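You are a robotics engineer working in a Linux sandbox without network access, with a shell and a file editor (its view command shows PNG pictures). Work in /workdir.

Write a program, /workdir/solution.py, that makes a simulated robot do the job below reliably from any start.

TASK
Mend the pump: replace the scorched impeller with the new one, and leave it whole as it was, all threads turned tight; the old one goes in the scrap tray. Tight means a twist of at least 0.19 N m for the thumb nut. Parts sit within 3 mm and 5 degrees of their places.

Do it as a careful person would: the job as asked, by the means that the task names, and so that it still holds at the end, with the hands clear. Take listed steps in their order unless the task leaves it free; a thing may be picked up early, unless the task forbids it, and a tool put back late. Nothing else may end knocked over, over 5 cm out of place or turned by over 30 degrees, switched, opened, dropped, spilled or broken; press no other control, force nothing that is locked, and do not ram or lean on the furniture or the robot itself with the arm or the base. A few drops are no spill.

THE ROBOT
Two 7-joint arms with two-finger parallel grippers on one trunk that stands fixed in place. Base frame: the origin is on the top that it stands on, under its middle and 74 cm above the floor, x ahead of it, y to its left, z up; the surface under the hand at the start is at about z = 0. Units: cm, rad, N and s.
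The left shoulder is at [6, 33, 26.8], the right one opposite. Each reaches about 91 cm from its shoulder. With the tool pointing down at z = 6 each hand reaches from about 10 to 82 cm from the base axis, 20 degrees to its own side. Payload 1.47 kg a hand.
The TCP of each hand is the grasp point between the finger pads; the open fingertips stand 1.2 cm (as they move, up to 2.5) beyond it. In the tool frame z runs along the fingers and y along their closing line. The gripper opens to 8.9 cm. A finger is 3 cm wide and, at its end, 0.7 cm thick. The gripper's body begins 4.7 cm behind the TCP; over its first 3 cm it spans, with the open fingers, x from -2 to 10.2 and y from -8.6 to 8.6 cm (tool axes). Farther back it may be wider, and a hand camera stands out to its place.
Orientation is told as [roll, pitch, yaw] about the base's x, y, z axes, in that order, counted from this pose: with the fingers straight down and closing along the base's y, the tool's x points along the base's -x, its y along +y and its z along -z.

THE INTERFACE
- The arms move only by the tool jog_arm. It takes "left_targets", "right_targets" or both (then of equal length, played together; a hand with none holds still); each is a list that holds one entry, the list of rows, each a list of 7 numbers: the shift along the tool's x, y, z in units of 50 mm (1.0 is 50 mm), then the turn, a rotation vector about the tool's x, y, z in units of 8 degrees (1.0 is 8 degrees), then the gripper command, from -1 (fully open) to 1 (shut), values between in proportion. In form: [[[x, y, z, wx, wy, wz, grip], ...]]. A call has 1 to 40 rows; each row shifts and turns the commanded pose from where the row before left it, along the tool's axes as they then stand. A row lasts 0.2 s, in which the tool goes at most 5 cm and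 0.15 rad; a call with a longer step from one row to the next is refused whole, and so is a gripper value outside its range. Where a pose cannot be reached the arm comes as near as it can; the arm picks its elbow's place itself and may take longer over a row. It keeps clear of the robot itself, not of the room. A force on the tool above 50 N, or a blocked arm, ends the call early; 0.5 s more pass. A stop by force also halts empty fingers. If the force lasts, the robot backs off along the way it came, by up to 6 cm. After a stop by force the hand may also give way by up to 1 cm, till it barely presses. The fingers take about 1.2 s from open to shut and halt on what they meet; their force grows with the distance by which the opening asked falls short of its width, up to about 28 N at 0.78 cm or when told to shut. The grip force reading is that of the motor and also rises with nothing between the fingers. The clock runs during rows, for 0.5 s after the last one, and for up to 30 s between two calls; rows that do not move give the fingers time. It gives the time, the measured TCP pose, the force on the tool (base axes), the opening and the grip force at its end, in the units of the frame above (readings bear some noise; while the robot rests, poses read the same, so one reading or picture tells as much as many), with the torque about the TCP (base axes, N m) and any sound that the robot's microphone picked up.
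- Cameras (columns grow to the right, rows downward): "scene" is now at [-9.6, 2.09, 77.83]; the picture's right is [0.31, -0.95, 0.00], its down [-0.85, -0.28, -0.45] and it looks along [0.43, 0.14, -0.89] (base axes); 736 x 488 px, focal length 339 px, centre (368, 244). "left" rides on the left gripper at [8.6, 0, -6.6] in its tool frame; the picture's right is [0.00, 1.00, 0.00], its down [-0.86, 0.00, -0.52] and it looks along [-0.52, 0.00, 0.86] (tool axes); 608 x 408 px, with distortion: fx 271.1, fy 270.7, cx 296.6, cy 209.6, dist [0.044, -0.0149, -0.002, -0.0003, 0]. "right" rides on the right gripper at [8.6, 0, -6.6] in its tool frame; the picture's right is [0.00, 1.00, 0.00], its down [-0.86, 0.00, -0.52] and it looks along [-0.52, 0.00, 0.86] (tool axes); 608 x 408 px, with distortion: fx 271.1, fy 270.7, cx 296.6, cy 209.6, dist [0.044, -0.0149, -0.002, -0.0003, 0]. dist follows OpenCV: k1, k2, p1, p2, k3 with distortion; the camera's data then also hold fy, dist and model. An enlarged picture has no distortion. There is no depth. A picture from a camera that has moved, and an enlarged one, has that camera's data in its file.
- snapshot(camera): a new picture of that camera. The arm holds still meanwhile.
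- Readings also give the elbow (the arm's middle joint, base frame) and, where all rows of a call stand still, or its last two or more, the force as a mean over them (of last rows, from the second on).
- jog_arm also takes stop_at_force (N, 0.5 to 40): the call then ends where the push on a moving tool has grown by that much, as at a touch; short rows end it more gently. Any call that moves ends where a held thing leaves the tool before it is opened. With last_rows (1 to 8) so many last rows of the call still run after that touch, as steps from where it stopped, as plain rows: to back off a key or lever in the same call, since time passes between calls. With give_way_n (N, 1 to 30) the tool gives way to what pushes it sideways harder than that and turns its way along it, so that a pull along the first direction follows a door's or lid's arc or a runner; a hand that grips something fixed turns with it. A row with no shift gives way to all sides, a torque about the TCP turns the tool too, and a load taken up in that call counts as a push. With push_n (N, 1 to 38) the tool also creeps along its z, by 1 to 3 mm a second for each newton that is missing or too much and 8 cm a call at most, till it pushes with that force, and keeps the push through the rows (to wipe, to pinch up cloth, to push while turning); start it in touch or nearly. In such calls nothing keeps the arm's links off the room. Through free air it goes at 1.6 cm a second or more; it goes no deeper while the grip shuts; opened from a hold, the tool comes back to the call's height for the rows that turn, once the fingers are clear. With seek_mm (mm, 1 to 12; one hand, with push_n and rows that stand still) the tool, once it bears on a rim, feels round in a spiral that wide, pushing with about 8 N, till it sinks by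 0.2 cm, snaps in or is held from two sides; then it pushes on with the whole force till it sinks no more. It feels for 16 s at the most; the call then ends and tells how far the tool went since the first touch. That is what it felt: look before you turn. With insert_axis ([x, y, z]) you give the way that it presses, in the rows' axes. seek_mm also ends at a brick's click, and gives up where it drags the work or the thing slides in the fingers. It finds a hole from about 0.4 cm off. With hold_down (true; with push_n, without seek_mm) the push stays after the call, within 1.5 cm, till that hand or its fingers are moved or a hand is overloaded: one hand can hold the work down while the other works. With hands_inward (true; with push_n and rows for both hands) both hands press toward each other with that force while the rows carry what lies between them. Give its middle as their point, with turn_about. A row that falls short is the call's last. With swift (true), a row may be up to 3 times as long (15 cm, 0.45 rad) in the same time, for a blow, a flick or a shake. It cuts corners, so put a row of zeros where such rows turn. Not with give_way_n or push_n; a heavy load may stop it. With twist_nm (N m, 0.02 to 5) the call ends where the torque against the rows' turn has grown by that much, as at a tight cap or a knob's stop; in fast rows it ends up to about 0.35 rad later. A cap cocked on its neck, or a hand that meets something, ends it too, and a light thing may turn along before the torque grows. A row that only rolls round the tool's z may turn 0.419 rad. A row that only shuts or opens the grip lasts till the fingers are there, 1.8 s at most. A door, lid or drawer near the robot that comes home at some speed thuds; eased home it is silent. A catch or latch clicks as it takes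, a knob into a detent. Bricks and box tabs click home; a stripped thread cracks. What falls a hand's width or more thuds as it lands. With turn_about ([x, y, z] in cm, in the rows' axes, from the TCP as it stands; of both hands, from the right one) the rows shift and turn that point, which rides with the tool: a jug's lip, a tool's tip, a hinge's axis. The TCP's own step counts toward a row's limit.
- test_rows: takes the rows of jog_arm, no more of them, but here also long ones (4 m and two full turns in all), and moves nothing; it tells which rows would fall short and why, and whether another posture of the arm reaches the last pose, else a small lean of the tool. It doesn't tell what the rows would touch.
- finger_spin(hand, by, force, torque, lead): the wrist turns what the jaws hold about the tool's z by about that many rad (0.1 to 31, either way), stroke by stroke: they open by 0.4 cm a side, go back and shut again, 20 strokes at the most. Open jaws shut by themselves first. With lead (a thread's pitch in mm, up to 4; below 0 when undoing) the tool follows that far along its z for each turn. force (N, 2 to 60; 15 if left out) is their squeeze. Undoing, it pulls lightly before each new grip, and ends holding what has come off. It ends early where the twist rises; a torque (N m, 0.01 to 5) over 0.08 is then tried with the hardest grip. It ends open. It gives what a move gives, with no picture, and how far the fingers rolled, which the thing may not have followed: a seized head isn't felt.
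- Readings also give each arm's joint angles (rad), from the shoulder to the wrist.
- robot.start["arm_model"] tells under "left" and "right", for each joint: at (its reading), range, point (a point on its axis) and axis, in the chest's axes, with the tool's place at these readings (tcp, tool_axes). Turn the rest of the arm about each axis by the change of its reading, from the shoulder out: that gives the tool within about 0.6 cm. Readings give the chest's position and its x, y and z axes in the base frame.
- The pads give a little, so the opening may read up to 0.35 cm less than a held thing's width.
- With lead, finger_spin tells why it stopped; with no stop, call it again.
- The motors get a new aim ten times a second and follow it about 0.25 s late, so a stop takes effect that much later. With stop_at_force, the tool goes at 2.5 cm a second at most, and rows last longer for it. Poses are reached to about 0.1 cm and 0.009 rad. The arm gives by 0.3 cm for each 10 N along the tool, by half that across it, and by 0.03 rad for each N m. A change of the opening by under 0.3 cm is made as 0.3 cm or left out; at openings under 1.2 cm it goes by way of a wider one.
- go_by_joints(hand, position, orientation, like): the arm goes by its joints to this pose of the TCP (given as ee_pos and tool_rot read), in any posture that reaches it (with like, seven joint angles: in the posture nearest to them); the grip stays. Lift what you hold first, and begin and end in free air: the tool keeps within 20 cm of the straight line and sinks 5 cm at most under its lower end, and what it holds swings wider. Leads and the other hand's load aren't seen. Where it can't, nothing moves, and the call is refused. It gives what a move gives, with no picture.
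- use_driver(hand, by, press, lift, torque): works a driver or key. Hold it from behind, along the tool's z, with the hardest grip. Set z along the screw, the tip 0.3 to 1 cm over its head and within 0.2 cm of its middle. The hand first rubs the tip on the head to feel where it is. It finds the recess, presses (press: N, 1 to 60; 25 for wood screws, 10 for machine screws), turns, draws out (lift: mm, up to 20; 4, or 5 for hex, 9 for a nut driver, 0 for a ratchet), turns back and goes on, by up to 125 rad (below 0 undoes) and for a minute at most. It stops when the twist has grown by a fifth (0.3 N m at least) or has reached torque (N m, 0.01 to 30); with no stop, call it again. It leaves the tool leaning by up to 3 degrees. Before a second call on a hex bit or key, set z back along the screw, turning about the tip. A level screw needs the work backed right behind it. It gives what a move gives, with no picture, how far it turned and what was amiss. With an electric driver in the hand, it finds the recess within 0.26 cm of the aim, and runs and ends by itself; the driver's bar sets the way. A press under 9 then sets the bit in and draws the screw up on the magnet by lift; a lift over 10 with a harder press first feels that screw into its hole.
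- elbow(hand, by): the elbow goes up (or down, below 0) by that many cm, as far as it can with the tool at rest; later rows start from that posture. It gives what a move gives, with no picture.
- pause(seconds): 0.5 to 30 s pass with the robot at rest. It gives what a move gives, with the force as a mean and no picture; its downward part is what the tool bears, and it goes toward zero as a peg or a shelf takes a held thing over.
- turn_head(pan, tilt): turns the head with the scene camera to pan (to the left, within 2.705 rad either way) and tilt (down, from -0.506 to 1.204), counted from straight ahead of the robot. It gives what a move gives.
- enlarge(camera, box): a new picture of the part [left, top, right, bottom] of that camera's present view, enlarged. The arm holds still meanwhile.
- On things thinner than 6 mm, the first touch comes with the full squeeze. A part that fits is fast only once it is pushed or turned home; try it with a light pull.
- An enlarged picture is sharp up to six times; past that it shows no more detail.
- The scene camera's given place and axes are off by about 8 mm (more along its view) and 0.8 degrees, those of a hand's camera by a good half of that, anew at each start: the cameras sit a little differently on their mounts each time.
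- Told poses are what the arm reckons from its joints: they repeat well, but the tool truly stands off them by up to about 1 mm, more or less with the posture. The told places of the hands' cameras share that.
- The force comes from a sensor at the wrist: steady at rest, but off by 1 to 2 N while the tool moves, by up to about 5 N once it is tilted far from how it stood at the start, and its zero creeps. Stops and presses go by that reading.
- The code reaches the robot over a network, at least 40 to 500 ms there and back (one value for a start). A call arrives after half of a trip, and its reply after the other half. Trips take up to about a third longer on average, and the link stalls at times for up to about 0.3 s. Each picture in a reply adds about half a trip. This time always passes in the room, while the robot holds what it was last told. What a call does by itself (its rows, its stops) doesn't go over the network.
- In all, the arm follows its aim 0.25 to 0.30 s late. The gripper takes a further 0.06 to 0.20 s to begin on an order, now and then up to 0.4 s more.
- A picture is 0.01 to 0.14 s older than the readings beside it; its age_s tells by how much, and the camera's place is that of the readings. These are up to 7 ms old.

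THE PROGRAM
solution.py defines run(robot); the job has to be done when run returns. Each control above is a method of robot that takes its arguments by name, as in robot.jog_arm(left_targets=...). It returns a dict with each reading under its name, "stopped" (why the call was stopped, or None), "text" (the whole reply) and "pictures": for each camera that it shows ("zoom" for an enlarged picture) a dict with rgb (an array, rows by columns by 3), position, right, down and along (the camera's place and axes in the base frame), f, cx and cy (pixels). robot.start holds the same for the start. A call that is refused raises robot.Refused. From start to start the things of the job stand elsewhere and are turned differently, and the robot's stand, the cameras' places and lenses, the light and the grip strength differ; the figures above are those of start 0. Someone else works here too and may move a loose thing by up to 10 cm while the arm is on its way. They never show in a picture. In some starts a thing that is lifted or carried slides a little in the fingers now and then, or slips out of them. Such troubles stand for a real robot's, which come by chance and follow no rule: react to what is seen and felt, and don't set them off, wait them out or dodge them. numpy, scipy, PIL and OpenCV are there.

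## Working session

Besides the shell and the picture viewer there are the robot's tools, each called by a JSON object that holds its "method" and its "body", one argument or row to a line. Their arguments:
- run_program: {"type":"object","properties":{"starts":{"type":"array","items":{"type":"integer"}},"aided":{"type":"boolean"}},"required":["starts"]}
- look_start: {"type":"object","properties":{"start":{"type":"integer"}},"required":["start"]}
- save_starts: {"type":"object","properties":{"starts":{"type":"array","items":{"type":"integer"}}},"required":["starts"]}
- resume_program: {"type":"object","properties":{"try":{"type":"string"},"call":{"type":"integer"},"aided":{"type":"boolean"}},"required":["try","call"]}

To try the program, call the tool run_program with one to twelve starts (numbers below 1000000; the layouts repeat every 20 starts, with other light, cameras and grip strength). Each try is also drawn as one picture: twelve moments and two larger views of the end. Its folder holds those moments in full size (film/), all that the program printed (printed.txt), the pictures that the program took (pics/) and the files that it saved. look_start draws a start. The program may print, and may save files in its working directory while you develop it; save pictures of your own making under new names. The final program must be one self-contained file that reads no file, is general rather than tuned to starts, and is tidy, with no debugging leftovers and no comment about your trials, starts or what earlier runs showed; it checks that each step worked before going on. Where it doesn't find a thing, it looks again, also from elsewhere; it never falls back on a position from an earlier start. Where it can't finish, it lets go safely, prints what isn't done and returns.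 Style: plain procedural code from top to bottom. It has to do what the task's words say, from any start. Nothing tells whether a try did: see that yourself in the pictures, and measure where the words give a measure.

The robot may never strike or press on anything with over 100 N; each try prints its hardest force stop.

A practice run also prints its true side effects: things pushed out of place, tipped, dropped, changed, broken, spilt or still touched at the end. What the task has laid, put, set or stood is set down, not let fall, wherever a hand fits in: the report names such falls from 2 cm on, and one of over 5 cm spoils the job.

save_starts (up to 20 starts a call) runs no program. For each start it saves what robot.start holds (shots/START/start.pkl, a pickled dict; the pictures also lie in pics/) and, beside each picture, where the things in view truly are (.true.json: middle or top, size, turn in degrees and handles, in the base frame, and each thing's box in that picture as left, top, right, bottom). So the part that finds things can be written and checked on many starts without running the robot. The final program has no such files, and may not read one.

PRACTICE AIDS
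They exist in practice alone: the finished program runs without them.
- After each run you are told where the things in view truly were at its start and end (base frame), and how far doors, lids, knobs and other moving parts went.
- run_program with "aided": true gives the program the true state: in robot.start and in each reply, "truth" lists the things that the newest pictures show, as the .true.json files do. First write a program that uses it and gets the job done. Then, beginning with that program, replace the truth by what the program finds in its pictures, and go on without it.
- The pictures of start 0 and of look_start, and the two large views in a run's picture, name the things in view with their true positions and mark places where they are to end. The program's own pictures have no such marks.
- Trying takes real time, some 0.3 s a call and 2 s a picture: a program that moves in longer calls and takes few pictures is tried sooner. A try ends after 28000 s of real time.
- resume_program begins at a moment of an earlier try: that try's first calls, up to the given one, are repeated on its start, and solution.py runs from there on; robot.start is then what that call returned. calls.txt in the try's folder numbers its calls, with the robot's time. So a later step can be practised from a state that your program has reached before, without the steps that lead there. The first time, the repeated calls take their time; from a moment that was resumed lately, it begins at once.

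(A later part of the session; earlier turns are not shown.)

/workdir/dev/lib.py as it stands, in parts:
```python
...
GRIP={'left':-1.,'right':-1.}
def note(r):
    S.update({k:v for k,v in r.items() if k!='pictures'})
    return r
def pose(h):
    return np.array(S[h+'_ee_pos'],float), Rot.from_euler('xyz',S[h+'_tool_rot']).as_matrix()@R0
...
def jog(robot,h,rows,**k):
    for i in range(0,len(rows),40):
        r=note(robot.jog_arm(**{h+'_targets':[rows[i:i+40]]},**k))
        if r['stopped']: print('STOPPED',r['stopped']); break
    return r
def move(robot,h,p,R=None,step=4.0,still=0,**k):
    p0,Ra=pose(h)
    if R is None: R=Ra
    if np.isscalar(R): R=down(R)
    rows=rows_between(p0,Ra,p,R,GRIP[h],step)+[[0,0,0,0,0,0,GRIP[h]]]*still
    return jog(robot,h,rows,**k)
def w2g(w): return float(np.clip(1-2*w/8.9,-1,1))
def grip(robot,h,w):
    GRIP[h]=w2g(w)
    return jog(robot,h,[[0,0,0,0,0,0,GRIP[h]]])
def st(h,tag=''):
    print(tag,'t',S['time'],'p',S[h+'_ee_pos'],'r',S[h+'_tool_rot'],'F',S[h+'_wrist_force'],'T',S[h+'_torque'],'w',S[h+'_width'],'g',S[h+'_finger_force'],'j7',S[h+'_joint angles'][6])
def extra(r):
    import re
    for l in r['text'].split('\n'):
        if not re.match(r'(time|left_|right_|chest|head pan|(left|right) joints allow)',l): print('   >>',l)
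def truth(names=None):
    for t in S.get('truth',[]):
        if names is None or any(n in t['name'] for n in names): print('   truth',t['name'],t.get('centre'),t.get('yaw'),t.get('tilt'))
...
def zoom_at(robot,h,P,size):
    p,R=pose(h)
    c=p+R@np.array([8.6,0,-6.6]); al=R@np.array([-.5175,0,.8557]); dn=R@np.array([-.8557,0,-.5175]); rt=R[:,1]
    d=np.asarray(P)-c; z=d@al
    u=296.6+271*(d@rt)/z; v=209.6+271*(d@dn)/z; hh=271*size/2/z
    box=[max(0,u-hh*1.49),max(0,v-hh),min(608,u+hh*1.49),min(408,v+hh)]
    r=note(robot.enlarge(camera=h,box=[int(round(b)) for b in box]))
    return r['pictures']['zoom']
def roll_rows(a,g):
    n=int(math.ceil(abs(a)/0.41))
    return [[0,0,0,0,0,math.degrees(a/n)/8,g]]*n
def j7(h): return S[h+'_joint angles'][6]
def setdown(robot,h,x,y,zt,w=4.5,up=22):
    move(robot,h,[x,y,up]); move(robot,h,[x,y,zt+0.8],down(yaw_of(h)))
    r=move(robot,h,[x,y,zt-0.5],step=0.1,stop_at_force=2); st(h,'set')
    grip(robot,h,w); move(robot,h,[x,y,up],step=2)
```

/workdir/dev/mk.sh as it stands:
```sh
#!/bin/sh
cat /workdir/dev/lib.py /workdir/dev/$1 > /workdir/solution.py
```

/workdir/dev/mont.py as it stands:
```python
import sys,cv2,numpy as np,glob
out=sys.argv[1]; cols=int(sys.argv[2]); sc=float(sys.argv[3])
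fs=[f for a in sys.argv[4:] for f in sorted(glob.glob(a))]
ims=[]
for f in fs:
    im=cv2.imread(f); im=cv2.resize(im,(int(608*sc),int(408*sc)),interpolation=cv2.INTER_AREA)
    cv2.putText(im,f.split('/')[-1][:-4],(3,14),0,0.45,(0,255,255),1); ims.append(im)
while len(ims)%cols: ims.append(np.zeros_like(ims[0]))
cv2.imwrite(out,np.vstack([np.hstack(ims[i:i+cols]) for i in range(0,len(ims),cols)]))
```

View /tmp/a.png

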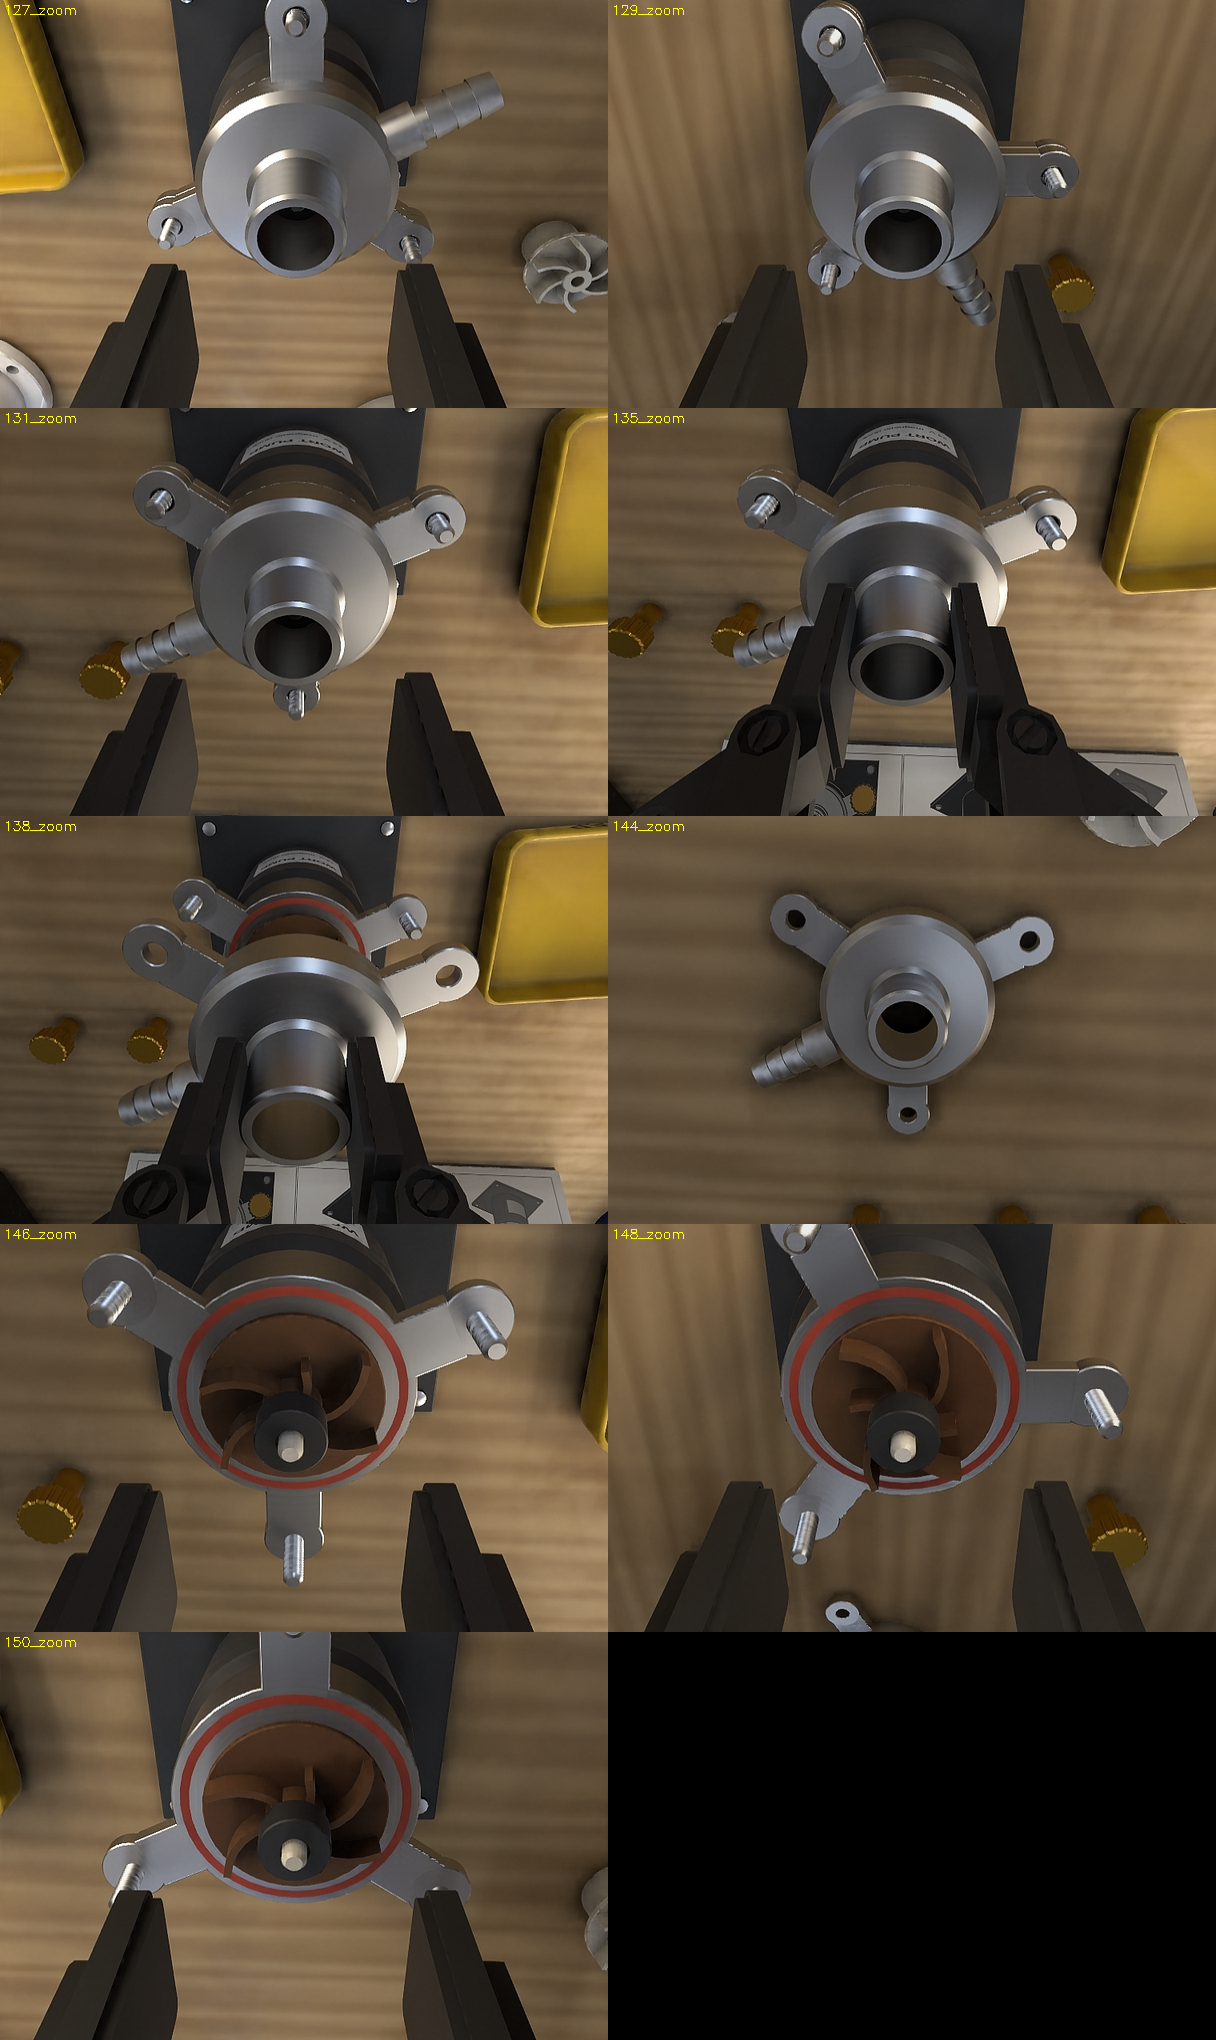

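```bash
cd /workdir/dev; cat > e7.py <<'E'
def run(robot):
    note(robot.start)
    h='right'; GRIP[h]=w2g(3)
    C=np.array([28.5,8,0])
    move(robot,h,C+[0,0,16],-90)
    move(robot,h,C+[0,0,12.9],-90,step=1,stop_at_force=5); st(h)
    grip(robot,h,0); st(h,'bush')
    r=move(robot,h,C+[0,0,16],step=0.3,stop_at_force=20); st(h,'lift');extra(r)
    zoom_at(robot,h,C+[0,0,12.5],7); truth(['bush'])
    setdown(robot,h,31,-4,2.6,3.0,18)
    move(robot,h,[31,-4,7],-90); zoom_at(robot,h,[31,-4,.5],6); truth(['bush'])
    move(robot,h,[31,-4,18],-90)
    GRIP[h]=w2g(6)
    move(robot,h,C+[0,0,18],-90); zoom_at(robot,h,C+[0,0,10],9)
    move(robot,h,C+[0,0,12],-90,step=1)
    r=move(robot,h,C+[0,0,10.8],-90,step=0.1,stop_at_force=2); st(h,'touch')
    p,R=pose(h)
    move(robot,h,C+[0,0,11.45],-90); st(h)
    grip(robot,h,0); st(h,'imp')
    zoom_at(robot,h,C+[0,0,10],9)
    for z in (11.8,12.3,13,14,15,18.5):
        r=move(robot,h,C+[0,0,z],step=0.2,stop_at_force=25); st(h,'lift');extra(r)
    zoom_at(robot,h,C+[0,0,13],11); truth(['imp'])
    move(robot,h,[29,26.5,19],-90)
    setdown(robot,h,29,26.5,5.2,6.0,14)
    zoom_at(robot,h,[29,26.5,2],16); truth(['imp','scrap'])
    move(robot,h,[29,26.5,19],-90)
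    for yaw in (-180,-90,0):
        move(robot,h,C+[0,0,17],yaw); zoom_at(robot,h,C+[0,0,10],11)
    I=np.array([18.8,-7.3,0])
    move(robot,h,I+[0,0,18],-90)
    for yaw in (-90,-180):
        move(robot,h,I+[0,0,10],yaw); zoom_at(robot,h,I+[0,0,2.5],8)
    truth(['imp'])
E
./mk.sh e7.py
```

```text
(no output)
```

{"method": "resume_program", "body": {
  "try": "008_start2",
  "call": 126,
  "aided": true
}}

```text
start 2: the program ran to its end; ended at 574 s after 46 calls; force stops 0; side effects: none; picture: runs/009_start2/film.png
truly, at the start (base frame, cm): new impeller middle [18.8, -7.3, 1.8], turned -146.0 degrees; thrust bush middle [28.5, 8.0, 10.8], turned -90.0 degrees; pump cover middle [29.6, 7.5, 11.4], turned -90.0 degrees; thumb nut middle [33.7, 8.0, 11.3], turned -90.0 degrees; thumb nut middle [26.3, 12.7, 11.3], turned -90.0 degrees; thumb nut middle [25.5, 3.7, 11.3], turned -90.0 degrees; scorched impeller middle [28.5, 8.0, 8.4], turned -90.0 degrees; scrap top [29.0, 26.5, 0.4], turned -86.0 degrees; pump leaflet middle [63.7, 11.9, 13.3], turned -94.0 degrees; copper elbow middle [46.5, 55.0, 1.4], turned 130.0 degrees; scrap tray middle [29.0, 26.5, 1.3], turned -86.0 degrees
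truly, at the end (base frame, cm): new impeller middle [17.6, -14.6, 1.8], turned -143.0 degrees; pump cover middle [28.1, -15.4, 2.4], turned -90.0 degrees; thumb nut middle [38.0, -3.0, 1.7], turned 90.0 degrees; scorched impeller middle [28.9, 26.6, 2.2], turned -90.0 degrees; scrap top [29.0, 26.5, 0.4], turned -86.0 degrees; scrap tray middle [29.0, 26.5, 1.3], turned -86.0 degrees; copper elbow middle [46.5, 55.0, 1.4], turned 130.0 degrees; chiller plate middle [35.5, -46.4, 1.5], turned 0.0 degrees
truly, parts that move: tool box lid turns from 0 (shut) to 105 (open) degrees: -0 at the start, -0 to -0 on the way, -0 at the end
.06, -0.07, 0.01] w 1.63 g 27.7 j7 -0.665
lift t 514.9 p [28.52, 8.05, 16.01] r [-0.001, 0.006, -1.571] F [-0.5, -0.6, 0.0] T [0.09, -0.07, 0.0] w 1.63 g 27.7 j7 -0.604
   truth thrust bush [28.5, 8.0, 13.9] -90.0 0
STOPPED stopped in row 6 (right hand): the force on the tool changed by as much as was asked; the commanded pose now lies on the row's line, as far along as the tool got
set t 519.6 p [30.98, -4.06, 3.06] r [-0.002, -0.002, -1.571] F [-0.4, -0.5, 0.1] T [0.08, -0.07, 0.0] w 1.63 g 28.6 j7 -1.016
   truth thrust bush [31.0, -4.1, 0.5] -90.0 0
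STOPPED stopped in row 13 (right hand): the force on the tool changed by as much as was asked; the commanded pose now lies on the row's line, as far along as the tool got
touch t 532.7 p [28.41, 8.05, 11.14] r [0.004, 0.002, -1.571] F [-0.6, -0.6, 0.6] T [0.1, -0.03, 0.01] w 6.0 g 0.2 j7 -0.749
 t 533.5 p [28.54, 7.94, 11.42] r [-0.007, 0.002, -1.571] F [-0.6, -0.5, 0.3] T [0.08, -0.09, 0.01] w 6.0 g 0.0 j7 -0.754
imp t 535.3 p [28.56, 7.93, 11.41] r [-0.007, -0.002, -1.571] F [-0.5, -0.4, 0.6] T [0.09, -0.06, 0.0] w 4.84 g 27.1 j7 -0.754
lift t 536.6 p [28.54, 7.99, 11.68] r [-0.007, -0.004, -1.572] F [-0.4, -3.1, -1.2] T [0.06, -0.08, 0.0] w 4.84 g 27.5 j7 -0.747
lift t 538.0 p [28.52, 7.97, 12.29] r [-0.005, -0.005, -1.571] F [-0.1, -3.6, -1.2] T [0.07, -0.11, 0.0] w 4.84 g 27.2 j7 -0.735
lift t 539.4 p [28.52, 7.96, 13.05] r [-0.005, -0.003, -1.573] F [1.4, -3.0, -1.6] T [0.05, -0.11, 0.0] w 4.84 g 27.4 j7 -0.714
lift t 541.0 p [28.51, 7.98, 13.95] r [-0.005, -0.007, -1.573] F [1.8, -5.0, -1.9] T [0.03, -0.13, -0.01] w 4.84 g 27.2 j7 -0.695
lift t 542.8 p [28.5, 7.99, 14.99] r [-0.003, -0.009, -1.573] F [2.0, -4.6, -2.1] T [-0.05, -0.12, 0.0] w 4.84 g 27.6 j7 -0.672
lift t 547.0 p [28.49, 8.18, 18.56] r [-0.007, -0.002, -1.571] F [-0.5, -0.8, -0.7] T [0.12, -0.07, 0.0] w 4.84 g 27.5 j7 -0.599
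   truth new impeller [18.8, -7.3, 1.8] -146.0 0
   truth scorched impeller [28.5, 8.2, 15.6] -90.0 0
STOPPED stopped in row 12 (right hand): the force on the tool changed by as much as was asked; the commanded pose now lies on the row's line, as far along as the tool got
set t 553.9 p [29.0, 26.57, 5.23] r [0.0, 0.0, -1.573] F [-0.3, -0.9, 0.6] T [0.14, -0.03, 0.0] w 4.84 g 27.2 j7 -0.723
   truth new impeller [18.8, -7.3, 1.8] -146.0 0
   truth scorched impeller [28.9, 26.6, 2.2] -90.0 0
   truth scrap None -86.0 None
   truth scrap tray [29.0, 26.5, 1.3] -86.0 0
   truth new impeller [17.6, -14.6, 1.8] -143.0 0
```

```bash
cd /workdir; cat runs/009_start2/printed.txt | cut -c1-150 | head -12; python3 dev/mont.py /tmp/a.png 3 0.8 'runs/009_start2/pics/*zoom.png'; tail -1 runs/009_start2/calls.txt
```

```text
 t 510.6 p [28.49, 8.03, 12.92] r [-0.001, 0.006, -1.571] F [-0.6, -0.4, -0.1] T [0.07, -0.08, 0.0] w 3.0 g 0.1 j7 -0.665
bush t 512.0 p [28.49, 8.03, 12.93] r [-0.001, 0.006, -1.571] F [-0.5, -0.3, 0.0] T [0.06, -0.07, 0.01] w 1.63 g 27.7 j7 -0.665
lift t 514.9 p [28.52, 8.05, 16.01] r [-0.001, 0.006, -1.571] F [-0.5, -0.6, 0.0] T [0.09, -0.07, 0.0] w 1.63 g 27.7 j7 -0.604
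   truth thrust bush [28.5, 8.0, 13.9] -90.0 0
STOPPED stopped in row 6 (right hand): the force on the tool changed by as much as was asked; the commanded pose now lies on the row's line, as far al
set t 519.6 p [30.98, -4.06, 3.06] r [-0.002, -0.002, -1.571] F [-0.4, -0.5, 0.1] T [0.08, -0.07, 0.0] w 1.63 g 28.6 j7 -1.016
   truth thrust bush [31.0, -4.1, 0.5] -90.0 0
STOPPED stopped in row 13 (right hand): the force on the tool changed by as much as was asked; the commanded pose now lies on the row's line, as far a
touch t 532.7 p [28.41, 8.05, 11.14] r [0.004, 0.002, -1.571] F [-0.6, -0.6, 0.6] T [0.1, -0.03, 0.01] w 6.0 g 0.2 j7 -0.749
 t 533.5 p [28.54, 7.94, 11.42] r [-0.007, 0.002, -1.571] F [-0.6, -0.5, 0.3] T [0.08, -0.09, 0.01] w 6.0 g 0.0 j7 -0.754
imp t 535.3 p [28.56, 7.93, 11.41] r [-0.007, -0.002, -1.571] F [-0.5, -0.4, 0.6] T [0.09, -0.06, 0.0] w 4.84 g 27.1 j7 -0.754
lift t 536.6 p [28.54, 7.99, 11.68] r [-0.007, -0.004, -1.572] F [-0.4, -3.1, -1.2] T [0.06, -0.08, 0.0] w 4.84 g 27.5 j7 -0.747
172 574.4 s enlarge
```

View /tmp/a.png

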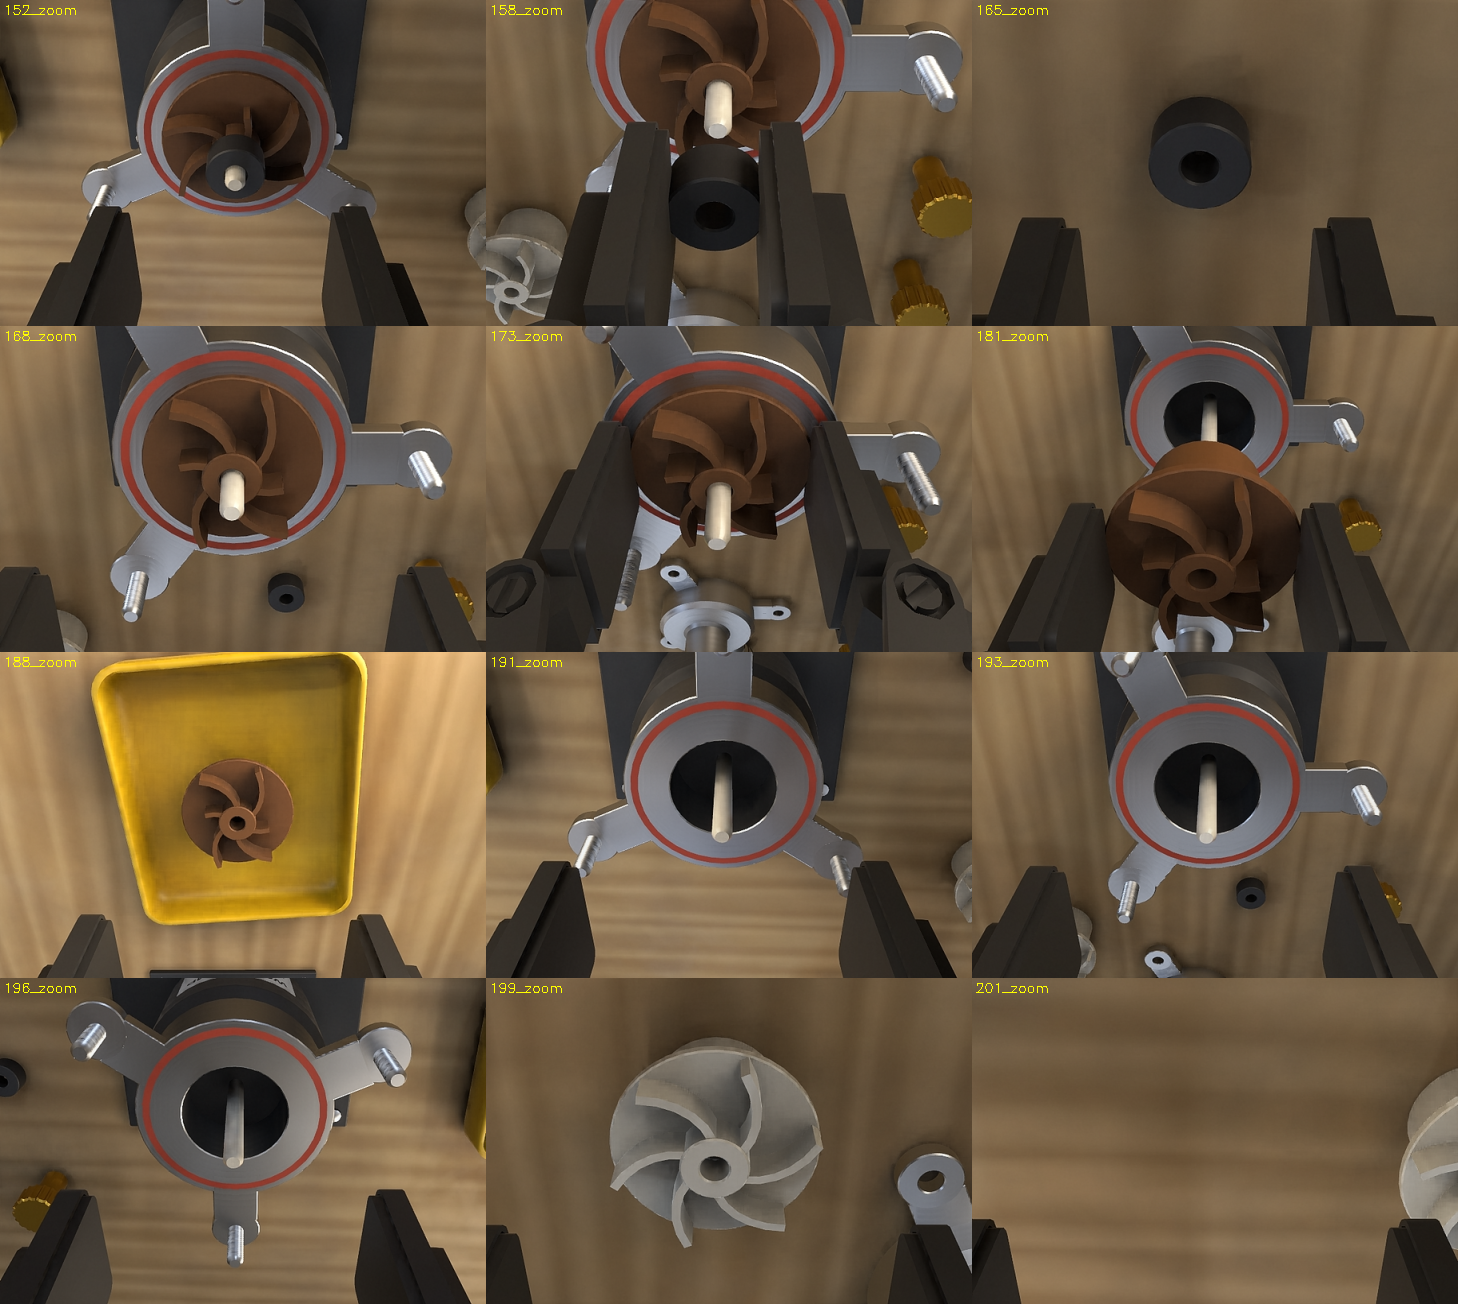

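```bash
cd /workdir/dev; cat > e8.py <<'E'
def probe(robot,h,C,z0,z1,offs,yaw):
    for o in offs:
        move(robot,h,[C[0]+o[0],C[1]+o[1],z0],yaw); p=pose(h)[0]
        r=move(robot,h,[C[0]+o[0],C[1]+o[1],z1],yaw,step=0.15,stop_at_force=6); print(o,np.round(p[:2]-C[:2],2),end=' '); st(h)
        if o is not offs[-1]: move(robot,h,[C[0]+o[0],C[1]+o[1],z0],yaw,step=0.5)
def run(robot):
    note(robot.start)
    h='right'; GRIP[h]=w2g(6.2)
    C=np.array([28.5,8,0]); I=np.array([17.6,-14.6,0])
    move(robot,h,I+[0,0,10],-180); zoom_at(robot,h,I+[0,0,2.5],8)
    move(robot,h,I+[0,0,4.7],-180,step=1,stop_at_force=5); grip(robot,h,0); st(h,'imp')
    move(robot,h,I+[0,0,19],-180); zoom_at(robot,h,I+[0,0,16],9); truth(['new'])
    move(robot,h,C+[0,0,19],-180);truth(['new'])
    probe(robot,h,C,17.4,15.5,[(0,0.3),(0,.2),(0,.1),(0,0)],-180)
    r=move(robot,h,C+[0,0,11],step=0.2,stop_at_force=8); st(h,'in')
    grip(robot,h,6); move(robot,h,C+[0,0,17],step=1); zoom_at(robot,h,C+[0,0,10],9); truth(['new'])
    B=np.array([31,-4.1,0]); GRIP[h]=w2g(3)
    move(robot,h,B+[0,0,17],-90); move(robot,h,B+[0,0,7],-90); zoom_at(robot,h,B+[0,0,.5],6); truth(['bush'])
    move(robot,h,B+[0,0,2.7],-90,step=1,stop_at_force=5); grip(robot,h,0); st(h,'bush')
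    move(robot,h,B+[0,0,16]); move(robot,h,C+[0,0,16],-90); zoom_at(robot,h,C+[0,0,12.5],7); truth(['bush'])
    probe(robot,h,C,15.3,13.7,[(0,0.3),(0,.2),(0,.1),(0,0)],-90)
    r=move(robot,h,C+[0,0,12.4],step=0.15,stop_at_force=4); st(h,'in')
    grip(robot,h,3); move(robot,h,C+[0,0,18],step=1); zoom_at(robot,h,C+[0,0,10],9); truth(['bush'])
    K=np.array([27,-14.95,0]); GRIP[h]=w2g(4.5)
    move(robot,h,K+[0,0,18],0); move(robot,h,K+[0,0,11],0); zoom_at(robot,h,K+[0,0,2],14); truth(['cover'])
    move(robot,h,K+[0,0,5.1],0,step=1,stop_at_force=5); grip(robot,h,0); st(h,'cover')
    move(robot,h,K+[0,0,19]); move(robot,h,C+[0,0,18],0); zoom_at(robot,h,C+[0,0,12.5],14); truth(['cover'])
    probe(robot,h,C,16.6,13.7,[(0,0.3),(0,.2),(0,.1),(0,0)],0)
    grip(robot,h,4.5); move(robot,h,C+[0,0,19],step=1); zoom_at(robot,h,C+[0,0,10],14); truth(['cover'])
    N=np.array([38,-3,0]); GRIP[h]=w2g(3.8)
    move(robot,h,N+[0,0,19],0); move(robot,h,N+[0,0,9],0); zoom_at(robot,h,N+[0,0,2],8); truth(['nut'])
    move(robot,h,N+[0,0,4.6],0,step=1,stop_at_force=5); grip(robot,h,0); st(h,'nut')
    move(robot,h,N+[0,0,18]); T=np.array([33.7,8,0]); move(robot,h,T+[0,0,17],0); zoom_at(robot,h,T+[0,0,12],8); truth(['nut'])
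    probe(robot,h,T,16.2,14,[(0,0.3),(0,.2),(0,.1),(0,0)],0)
E
./mk.sh e8.py
```

```text
(no output)
```

{"method": "resume_program", "body": {
  "try": "009_start2",
  "call": 172,
  "aided": true
}}

```text
start 2: the program ran to its end; ended at 705 s after 86 calls; force stops 0; side effects: wp nut1 is still touched; picture: runs/010_start2/film.png
truly, at the start (base frame, cm): new impeller middle [18.8, -7.3, 1.8], turned -146.0 degrees; thrust bush middle [28.5, 8.0, 10.8], turned -90.0 degrees; pump cover middle [29.6, 7.5, 11.4], turned -90.0 degrees; thumb nut middle [33.7, 8.0, 11.3], turned -90.0 degrees; thumb nut middle [26.3, 12.7, 11.3], turned -90.0 degrees; thumb nut middle [25.5, 3.7, 11.3], turned -90.0 degrees; scorched impeller middle [28.5, 8.0, 8.4], turned -90.0 degrees; scrap top [29.0, 26.5, 0.4], turned -86.0 degrees; pump leaflet middle [63.7, 11.9, 13.3], turned -94.0 degrees; copper elbow middle [46.5, 55.0, 1.4], turned 130.0 degrees; scrap tray middle [29.0, 26.5, 1.3], turned -86.0 degrees
truly, at the end (base frame, cm): new impeller middle [28.5, 8.0, 8.4], turned -144.0 degrees; thrust bush middle [28.5, 8.0, 10.8], turned -90.0 degrees; pump cover middle [29.6, 7.6, 11.4], turned -90.0 degrees; thumb nut middle [33.7, 8.0, 11.9], turned 90.0 degrees; thumb nut middle [38.0, -9.9, 1.7], turned 9.0 degrees; thumb nut middle [37.9, -17.0, 1.7], turned -18.0 degrees; scorched impeller middle [28.9, 26.6, 2.2], turned -90.0 degrees; scrap top [29.0, 26.5, 0.4], turned -86.0 degrees; scrap tray middle [29.0, 26.5, 1.3], turned -86.0 degrees; pump leaflet middle [63.7, 11.9, 13.3], turned -94.0 degrees; copper elbow middle [46.5, 55.0, 1.4], turned 130.0 degrees
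ow lies on the row's line, as far along as the tool got
(0, 0.2) [-0.01  0.19]  t 665.3 p [28.52, 8.15, 15.84] r [-0.002, 0.0, -0.002] F [-0.5, -1.1, -2.2] T [0.13, -0.07, -0.01] w 2.83 g 28.9 j7 -1.6
STOPPED stopped in row 8 (right hand): the force on the tool changed by as much as was asked; the commanded pose now lies on the row's line, as far along as the tool got
(0, 0.1) [0.  0.1]  t 669.4 p [28.46, 8.06, 15.8] r [0.0, 0.002, 0.009] F [-0.9, -1.2, -2.9] T [0.15, -0.1, 0.0] w 2.83 g 27.6 j7 -1.609
STOPPED stopped in row 19 (right hand): the force on the tool changed by as much as was asked; the commanded pose now lies on the row's line, as far along as the tool got
(0, 0) [0.04 0.07]  t 675.8 p [28.5, 8.03, 14.1] r [0.0, -0.005, 0.0] F [-0.5, -0.9, -2.0] T [0.12, -0.04, 0.0] w 2.83 g 27.8 j7 -1.585
   truth pump cover [29.6, 7.6, 11.4] -90.0 0
   truth thumb nut [38.0, -3.0, 1.7] 90.0 0
   truth thumb nut [38.0, -9.9, 1.7] 9.0 0
   truth thumb nut [37.9, -17.0, 1.7] -18.0 0
nut t 685.2 p [38.03, -2.96, 4.65] r [0.002, 0.0, -0.002] F [-0.5, -0.7, 0.5] T [0.11, 0.01, 0.01] w 2.48 g 28.3 j7 -1.723
   truth thumb nut [33.6, 8.0, 14.0] 90.0 1
   truth thumb nut [38.0, -9.9, 1.7] 9.0 0
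   truth thumb nut [37.9, -17.0, 1.7] -18.0 0
STOPPED stopped in row 9 (right hand): the force on the tool changed by as much as was asked; the commanded pose now lies on the row's line, as far along as the tool got
(0, 0.3) [0.03 0.28]  t 691.1 p [33.72, 8.31, 15.43] r [0.0, 0.0, -0.002] F [-0.4, -1.2, 0.7] T [0.09, -0.05, 0.01] w 2.48 g 27.9 j7 -1.676
STOPPED stopped in row 9 (right hand): the force on the tool changed by as much as was asked; the commanded pose now lies on the row's line, as far along as the tool got
(0, 0.2) [0.02 0.19]  t 695.4 p [33.69, 8.18, 15.34] r [-0.002, 0.0, -0.002] F [-0.9, -2.1, 0.2] T [0.09, -0.06, 0.0] w 2.48 g 27.7 j7 -1.677
STOPPED stopped in row 9 (right hand): the force on the tool changed by as much as was asked; the commanded pose now lies on the row's line, as far along as the tool got
(0, 0.1) [-0.01  0.16]  t 699.6 p [33.72, 8.16, 15.35] r [-0.002, 0.0, -0.002] F [-0.7, -1.7, 0.6] T [0.08, -0.07, -0.01] w 2.48 g 27.9 j7 -1.679
STOPPED stopped in row 13 (right hand): the force on the tool changed by as much as was asked; the commanded pose now lies on the row's line, as far along as the tool got
(0, 0) [-0.02  0.02]  t 704.6 p [33.73, 7.96, 14.84] r [0.0, 0.0, -0.002] F [-0.3, -1.1, 0.8] T [0.14, -0.06, -0.01] w 2.48 g 27.7 j7 -1.677
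```

```bash
cd /workdir; cat runs/010_start2/printed.txt | grep -v STOPPED| cut -c1-140 ; python3 dev/mont.py /tmp/a.png 3 0.8 'runs/010_start2/pics/*zoom.png'; tail -1 runs/010_start2/calls.txt
```

```text
imp t 580.2 p [17.65, -14.66, 4.71] r [0.004, 0.005, -3.14] F [-0.2, -1.0, 0.8] T [0.14, -0.03, 0.01] w 4.96 g 27.3 j7 1.332
   truth new impeller [17.6, -14.5, 16.1] -143.0 0
   truth new impeller [28.5, 8.0, 16.1] -143.0 0
(0, 0.3) [-0.02  0.21]  t 588.0 p [28.54, 8.32, 16.5] r [0.002, 0.0, -3.142] F [-0.4, -0.9, 0.8] T [0.14, -0.02, 0.01] w 4.96 g 27.2 j7 0.99
(0, 0.2) [-0.07  0.16]  t 593.1 p [28.57, 8.12, 16.36] r [0.005, -0.002, 3.142] F [0.0, -2.0, -0.4] T [0.11, 0.0, 0.01] w 4.96 g 26.9 j7 0.9
(0, 0.1) [-0.07  0.05]  t 598.4 p [28.55, 8.01, 15.61] r [0.002, -0.002, 3.14] F [0.7, -3.7, 0.1] T [0.07, -0.06, 0.0] w 4.96 g 27.2 j7 0.97
(0, 0) [0.   0.04]  t 603.8 p [28.49, 8.01, 15.44] r [0.005, 0.007, 3.142] F [-0.3, -1.0, -0.6] T [0.14, -0.04, 0.0] w 4.96 g 27.7 j7 0.986
in t 609.0 p [28.56, 7.98, 11.32] r [0.003, 0.004, -3.142] F [-0.9, -2.5, 4.4] T [0.09, 0.07, 0.03] w 4.96 g 27.1 j7 0.913
   truth new impeller [28.5, 8.0, 8.4] -144.0 0
   truth thrust bush [31.0, -4.1, 0.5] -90.0 0
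bush t 620.6 p [31.0, -4.18, 2.66] r [-0.005, 0.002, -1.572] F [0.2, -2.3, 0.7] T [0.27, -0.02, -0.04] w 1.63 g 27.9 j7 -1.066
   truth thrust bush [28.5, 8.2, 13.9] -90.0 0
(0, 0.3) [-0.01  0.25]  t 626.9 p [28.45, 8.3, 14.46] r [0.002, 0.0, -1.573] F [-0.3, -0.9, 0.7] T [0.14, 0.0, 0.01] w 1.63 g 28.3 j7 -0.689
(0, 0.2) [-0.01  0.3 ]  t 631.0 p [28.54, 8.1, 14.4] r [0.002, 0.0, -1.574] F [-0.2, -1.1, 0.4] T [0.15, -0.02, 0.01] w 1.63 g 27.9 j7 -0.69
(0, 0.1) [-0.03  0.1 ]  t 635.4 p [28.47, 8.13, 14.37] r [0.002, 0.0, -1.573] F [-0.4, -1.4, 0.7] T [0.14, -0.01, 0.0] w 1.63 g 28.1 j7 -0.6
(0, 0) [0.   0.08]  t 640.1 p [28.5, 7.91, 13.76] r [0.002, 0.002, -1.575] F [-0.5, -0.3, 0.3] T [0.1, -0.03, 0.01] w 1.63 g 28.4 j7 -0.709
in t 642.4 p [28.51, 8.0, 12.95] r [0.001, 0.0, -1.572] F [-0.5, -1.0, 1.0] T [0.12, -0.02, 0.01] w 1.63 g 28.1 j7 -0.731
   truth thrust bush [28.5, 8.0, 10.8] -90.0 0
   truth pump cover [28.1, -15.4, 2.4] -90.0 0
cover t 654.1 p [27.02, -14.98, 5.14] r [-0.002, -0.003, 0.0] F [-0.2, -0.5, 0.5] T [0.08, -0.01, 0.0] w 2.83 g 28.2 j7 -1.604
   truth pump cover [29.5, 7.6, 15.2] -90.0 0
(0, 0.3) [0.  0.3]  t 661.4 p [28.53, 8.25, 15.93] r [-0.002, 0.0, -0.002] F [-0.4, -0.9, -2.0] T [0.13, -0.06, 0.0] w 2.83 g 27.8 j7 -1.599
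(0, 0.2) [-0.01  0.19]  t 665.3 p [28.52, 8.15, 15.84] r [-0.002, 0.0, -0.002] F [-0.5, -1.1, -2.2] T [0.13, -0.07, -0.01] w 2.83 g 28.9 j7 
(0, 0.1) [0.  0.1]  t 669.4 p [28.46, 8.06, 15.8] r [0.0, 0.002, 0.009] F [-0.9, -1.2, -2.9] T [0.15, -0.1, 0.0] w 2.83 g 27.6 j7 -1.609
(0, 0) [0.04 0.07]  t 675.8 p [28.5, 8.03, 14.1] r [0.0, -0.005, 0.0] F [-0.5, -0.9, -2.0] T [0.12, -0.04, 0.0] w 2.83 g 27.8 j7 -1.585
   truth pump cover [29.6, 7.6, 11.4] -90.0 0
   truth thumb nut [38.0, -3.0, 1.7] 90.0 0
   truth thumb nut [38.0, -9.9, 1.7] 9.0 0
   truth thumb nut [37.9, -17.0, 1.7] -18.0 0
nut t 685.2 p [38.03, -2.96, 4.65] r [0.002, 0.0, -0.002] F [-0.5, -0.7, 0.5] T [0.11, 0.01, 0.01] w 2.48 g 28.3 j7 -1.723
   truth thumb nut [33.6, 8.0, 14.0] 90.0 1
   truth thumb nut [38.0, -9.9, 1.7] 9.0 0
   truth thumb nut [37.9, -17.0, 1.7] -18.0 0
(0, 0.3) [0.03 0.28]  t 691.1 p [33.72, 8.31, 15.43] r [0.0, 0.0, -0.002] F [-0.4, -1.2, 0.7] T [0.09, -0.05, 0.01] w 2.48 g 27.9 j7 -1.676
(0, 0.2) [0.02 0.19]  t 695.4 p [33.69, 8.18, 15.34] r [-0.002, 0.0, -0.002] F [-0.9, -2.1, 0.2] T [0.09, -0.06, 0.0] w 2.48 g 27.7 j7 -1.67
(0, 0.1) [-0.01  0.16]  t 699.6 p [33.72, 8.16, 15.35] r [-0.002, 0.0, -0.002] F [-0.7, -1.7, 0.6] T [0.08, -0.07, -0.01] w 2.48 g 27.9 j7 -
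(0, 0) [-0.02  0.02]  t 704.6 p [33.73, 7.96, 14.84] r [0.0, 0.0, -0.002] F [-0.3, -1.1, 0.8] T [0.14, -0.06, -0.01] w 2.48 g 27.7 j7 -1.677
258 704.6 s jog_arm
```

View /tmp/a.png

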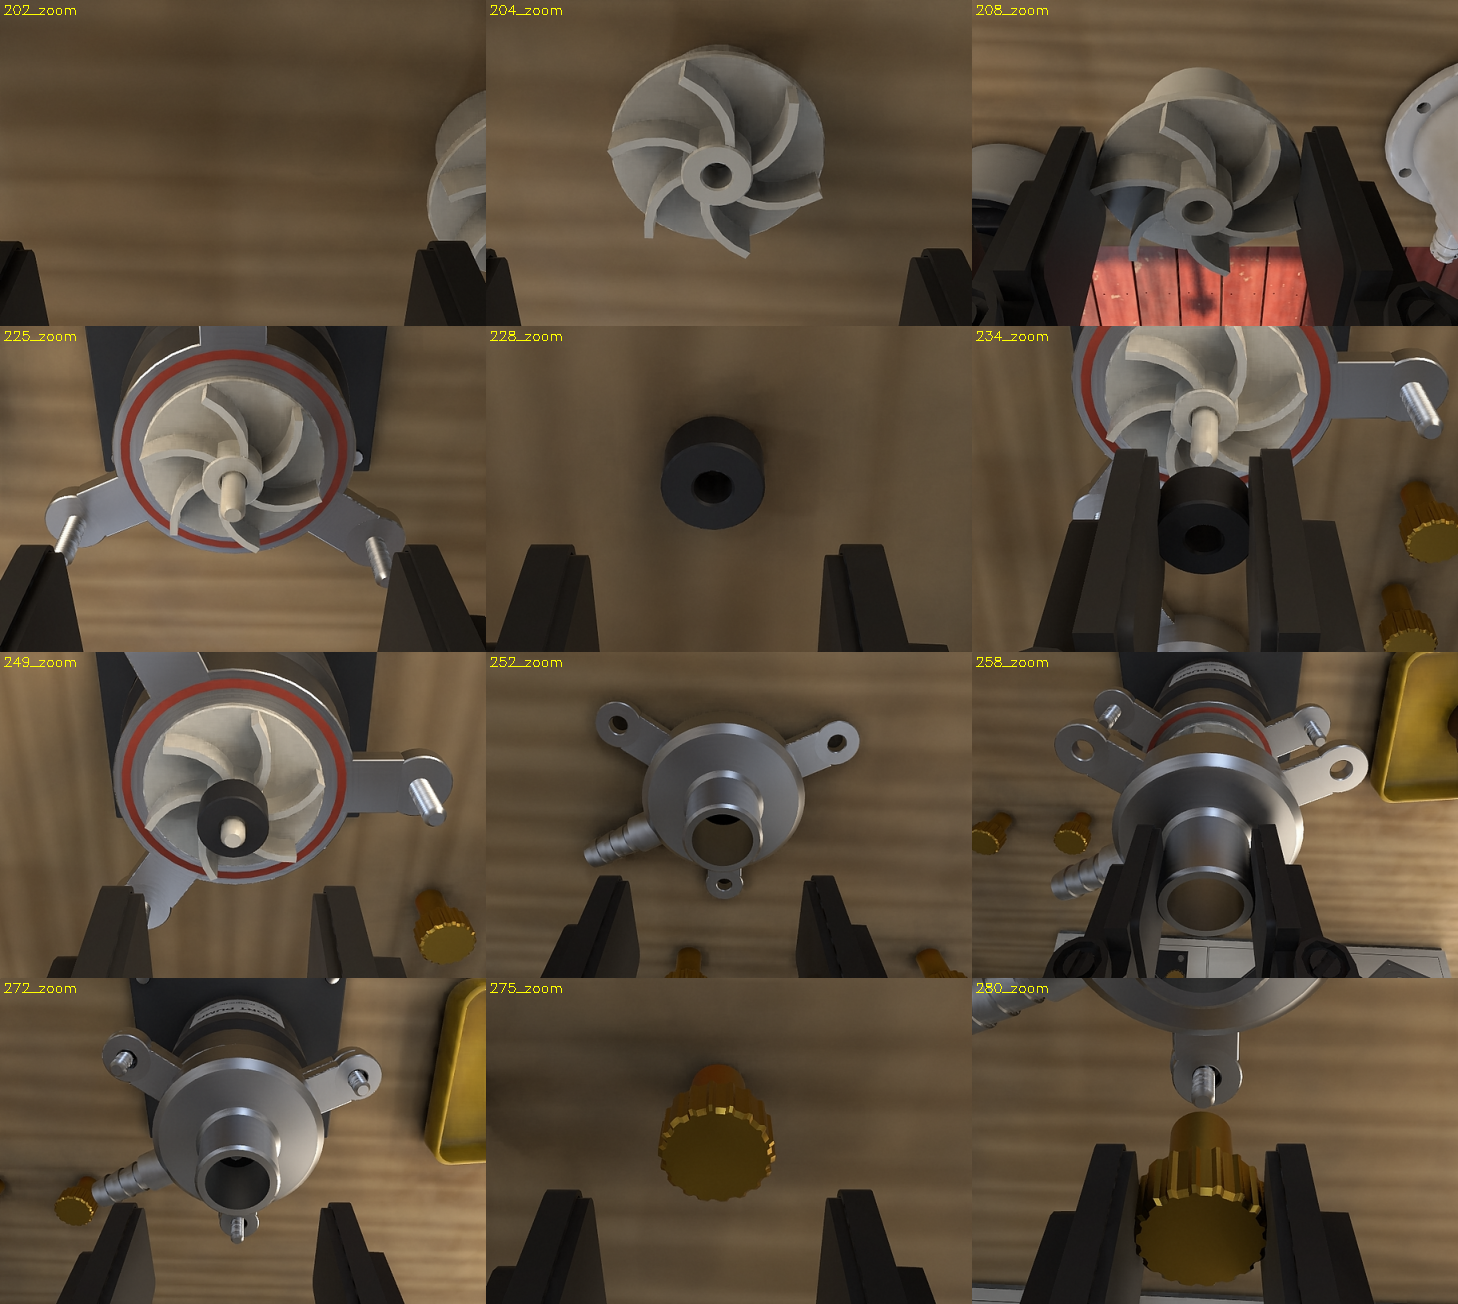

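```bash
cd /workdir/dev; cat > e9.py <<'E'
def run(robot):
    note(robot.start)
    h='right'; GRIP[h]=1; o=w2g(3.5)
    jog(robot,h,[[0,0,0.02,0,0,0,1]]); st(h,'press')
    jog(robot,h,roll_rows(-1.1,1)); st(h,'back')
    z=14.8
    for k in range(9):
        r=jog(robot,h,roll_rows(5.7,1),twist_nm=0.08); st(h,'   full'); extra(r)
        if r['stopped']: break
        if k==0:
            r=jog(robot,h,[[0,0,-0.06,0,0,0,1]]+[[0,0,0,0,0,0,1]]*2); st(h,'   pull')
            r=jog(robot,h,[[0,0,0.06,0,0,0,1]])
        r=jog(robot,h,[[0,0,0,0,0,0,o],[0,0,0.073/5,0,0,0,o]]+roll_rows(-5.7,o)+[[0,0,0,0,0,0,1]])
    note(robot.snapshot(camera=h)); truth(['nut'])
    r=jog(robot,h,[[0,0,0,0,0,0,o]]+roll_rows(-1-j7(h),o)+[[0,0,0,0,0,0,1]]); st(h,'regrip')
    for k in range(16):
        r=jog(robot,h,roll_rows(0.06,1)+[[0,0,0,0,0,0,1]]); st(h,'step'); extra(r)
    note(robot.snapshot(camera=h)); truth(['nut'])
E
./mk.sh e9.py
```

```text
(no output)
```

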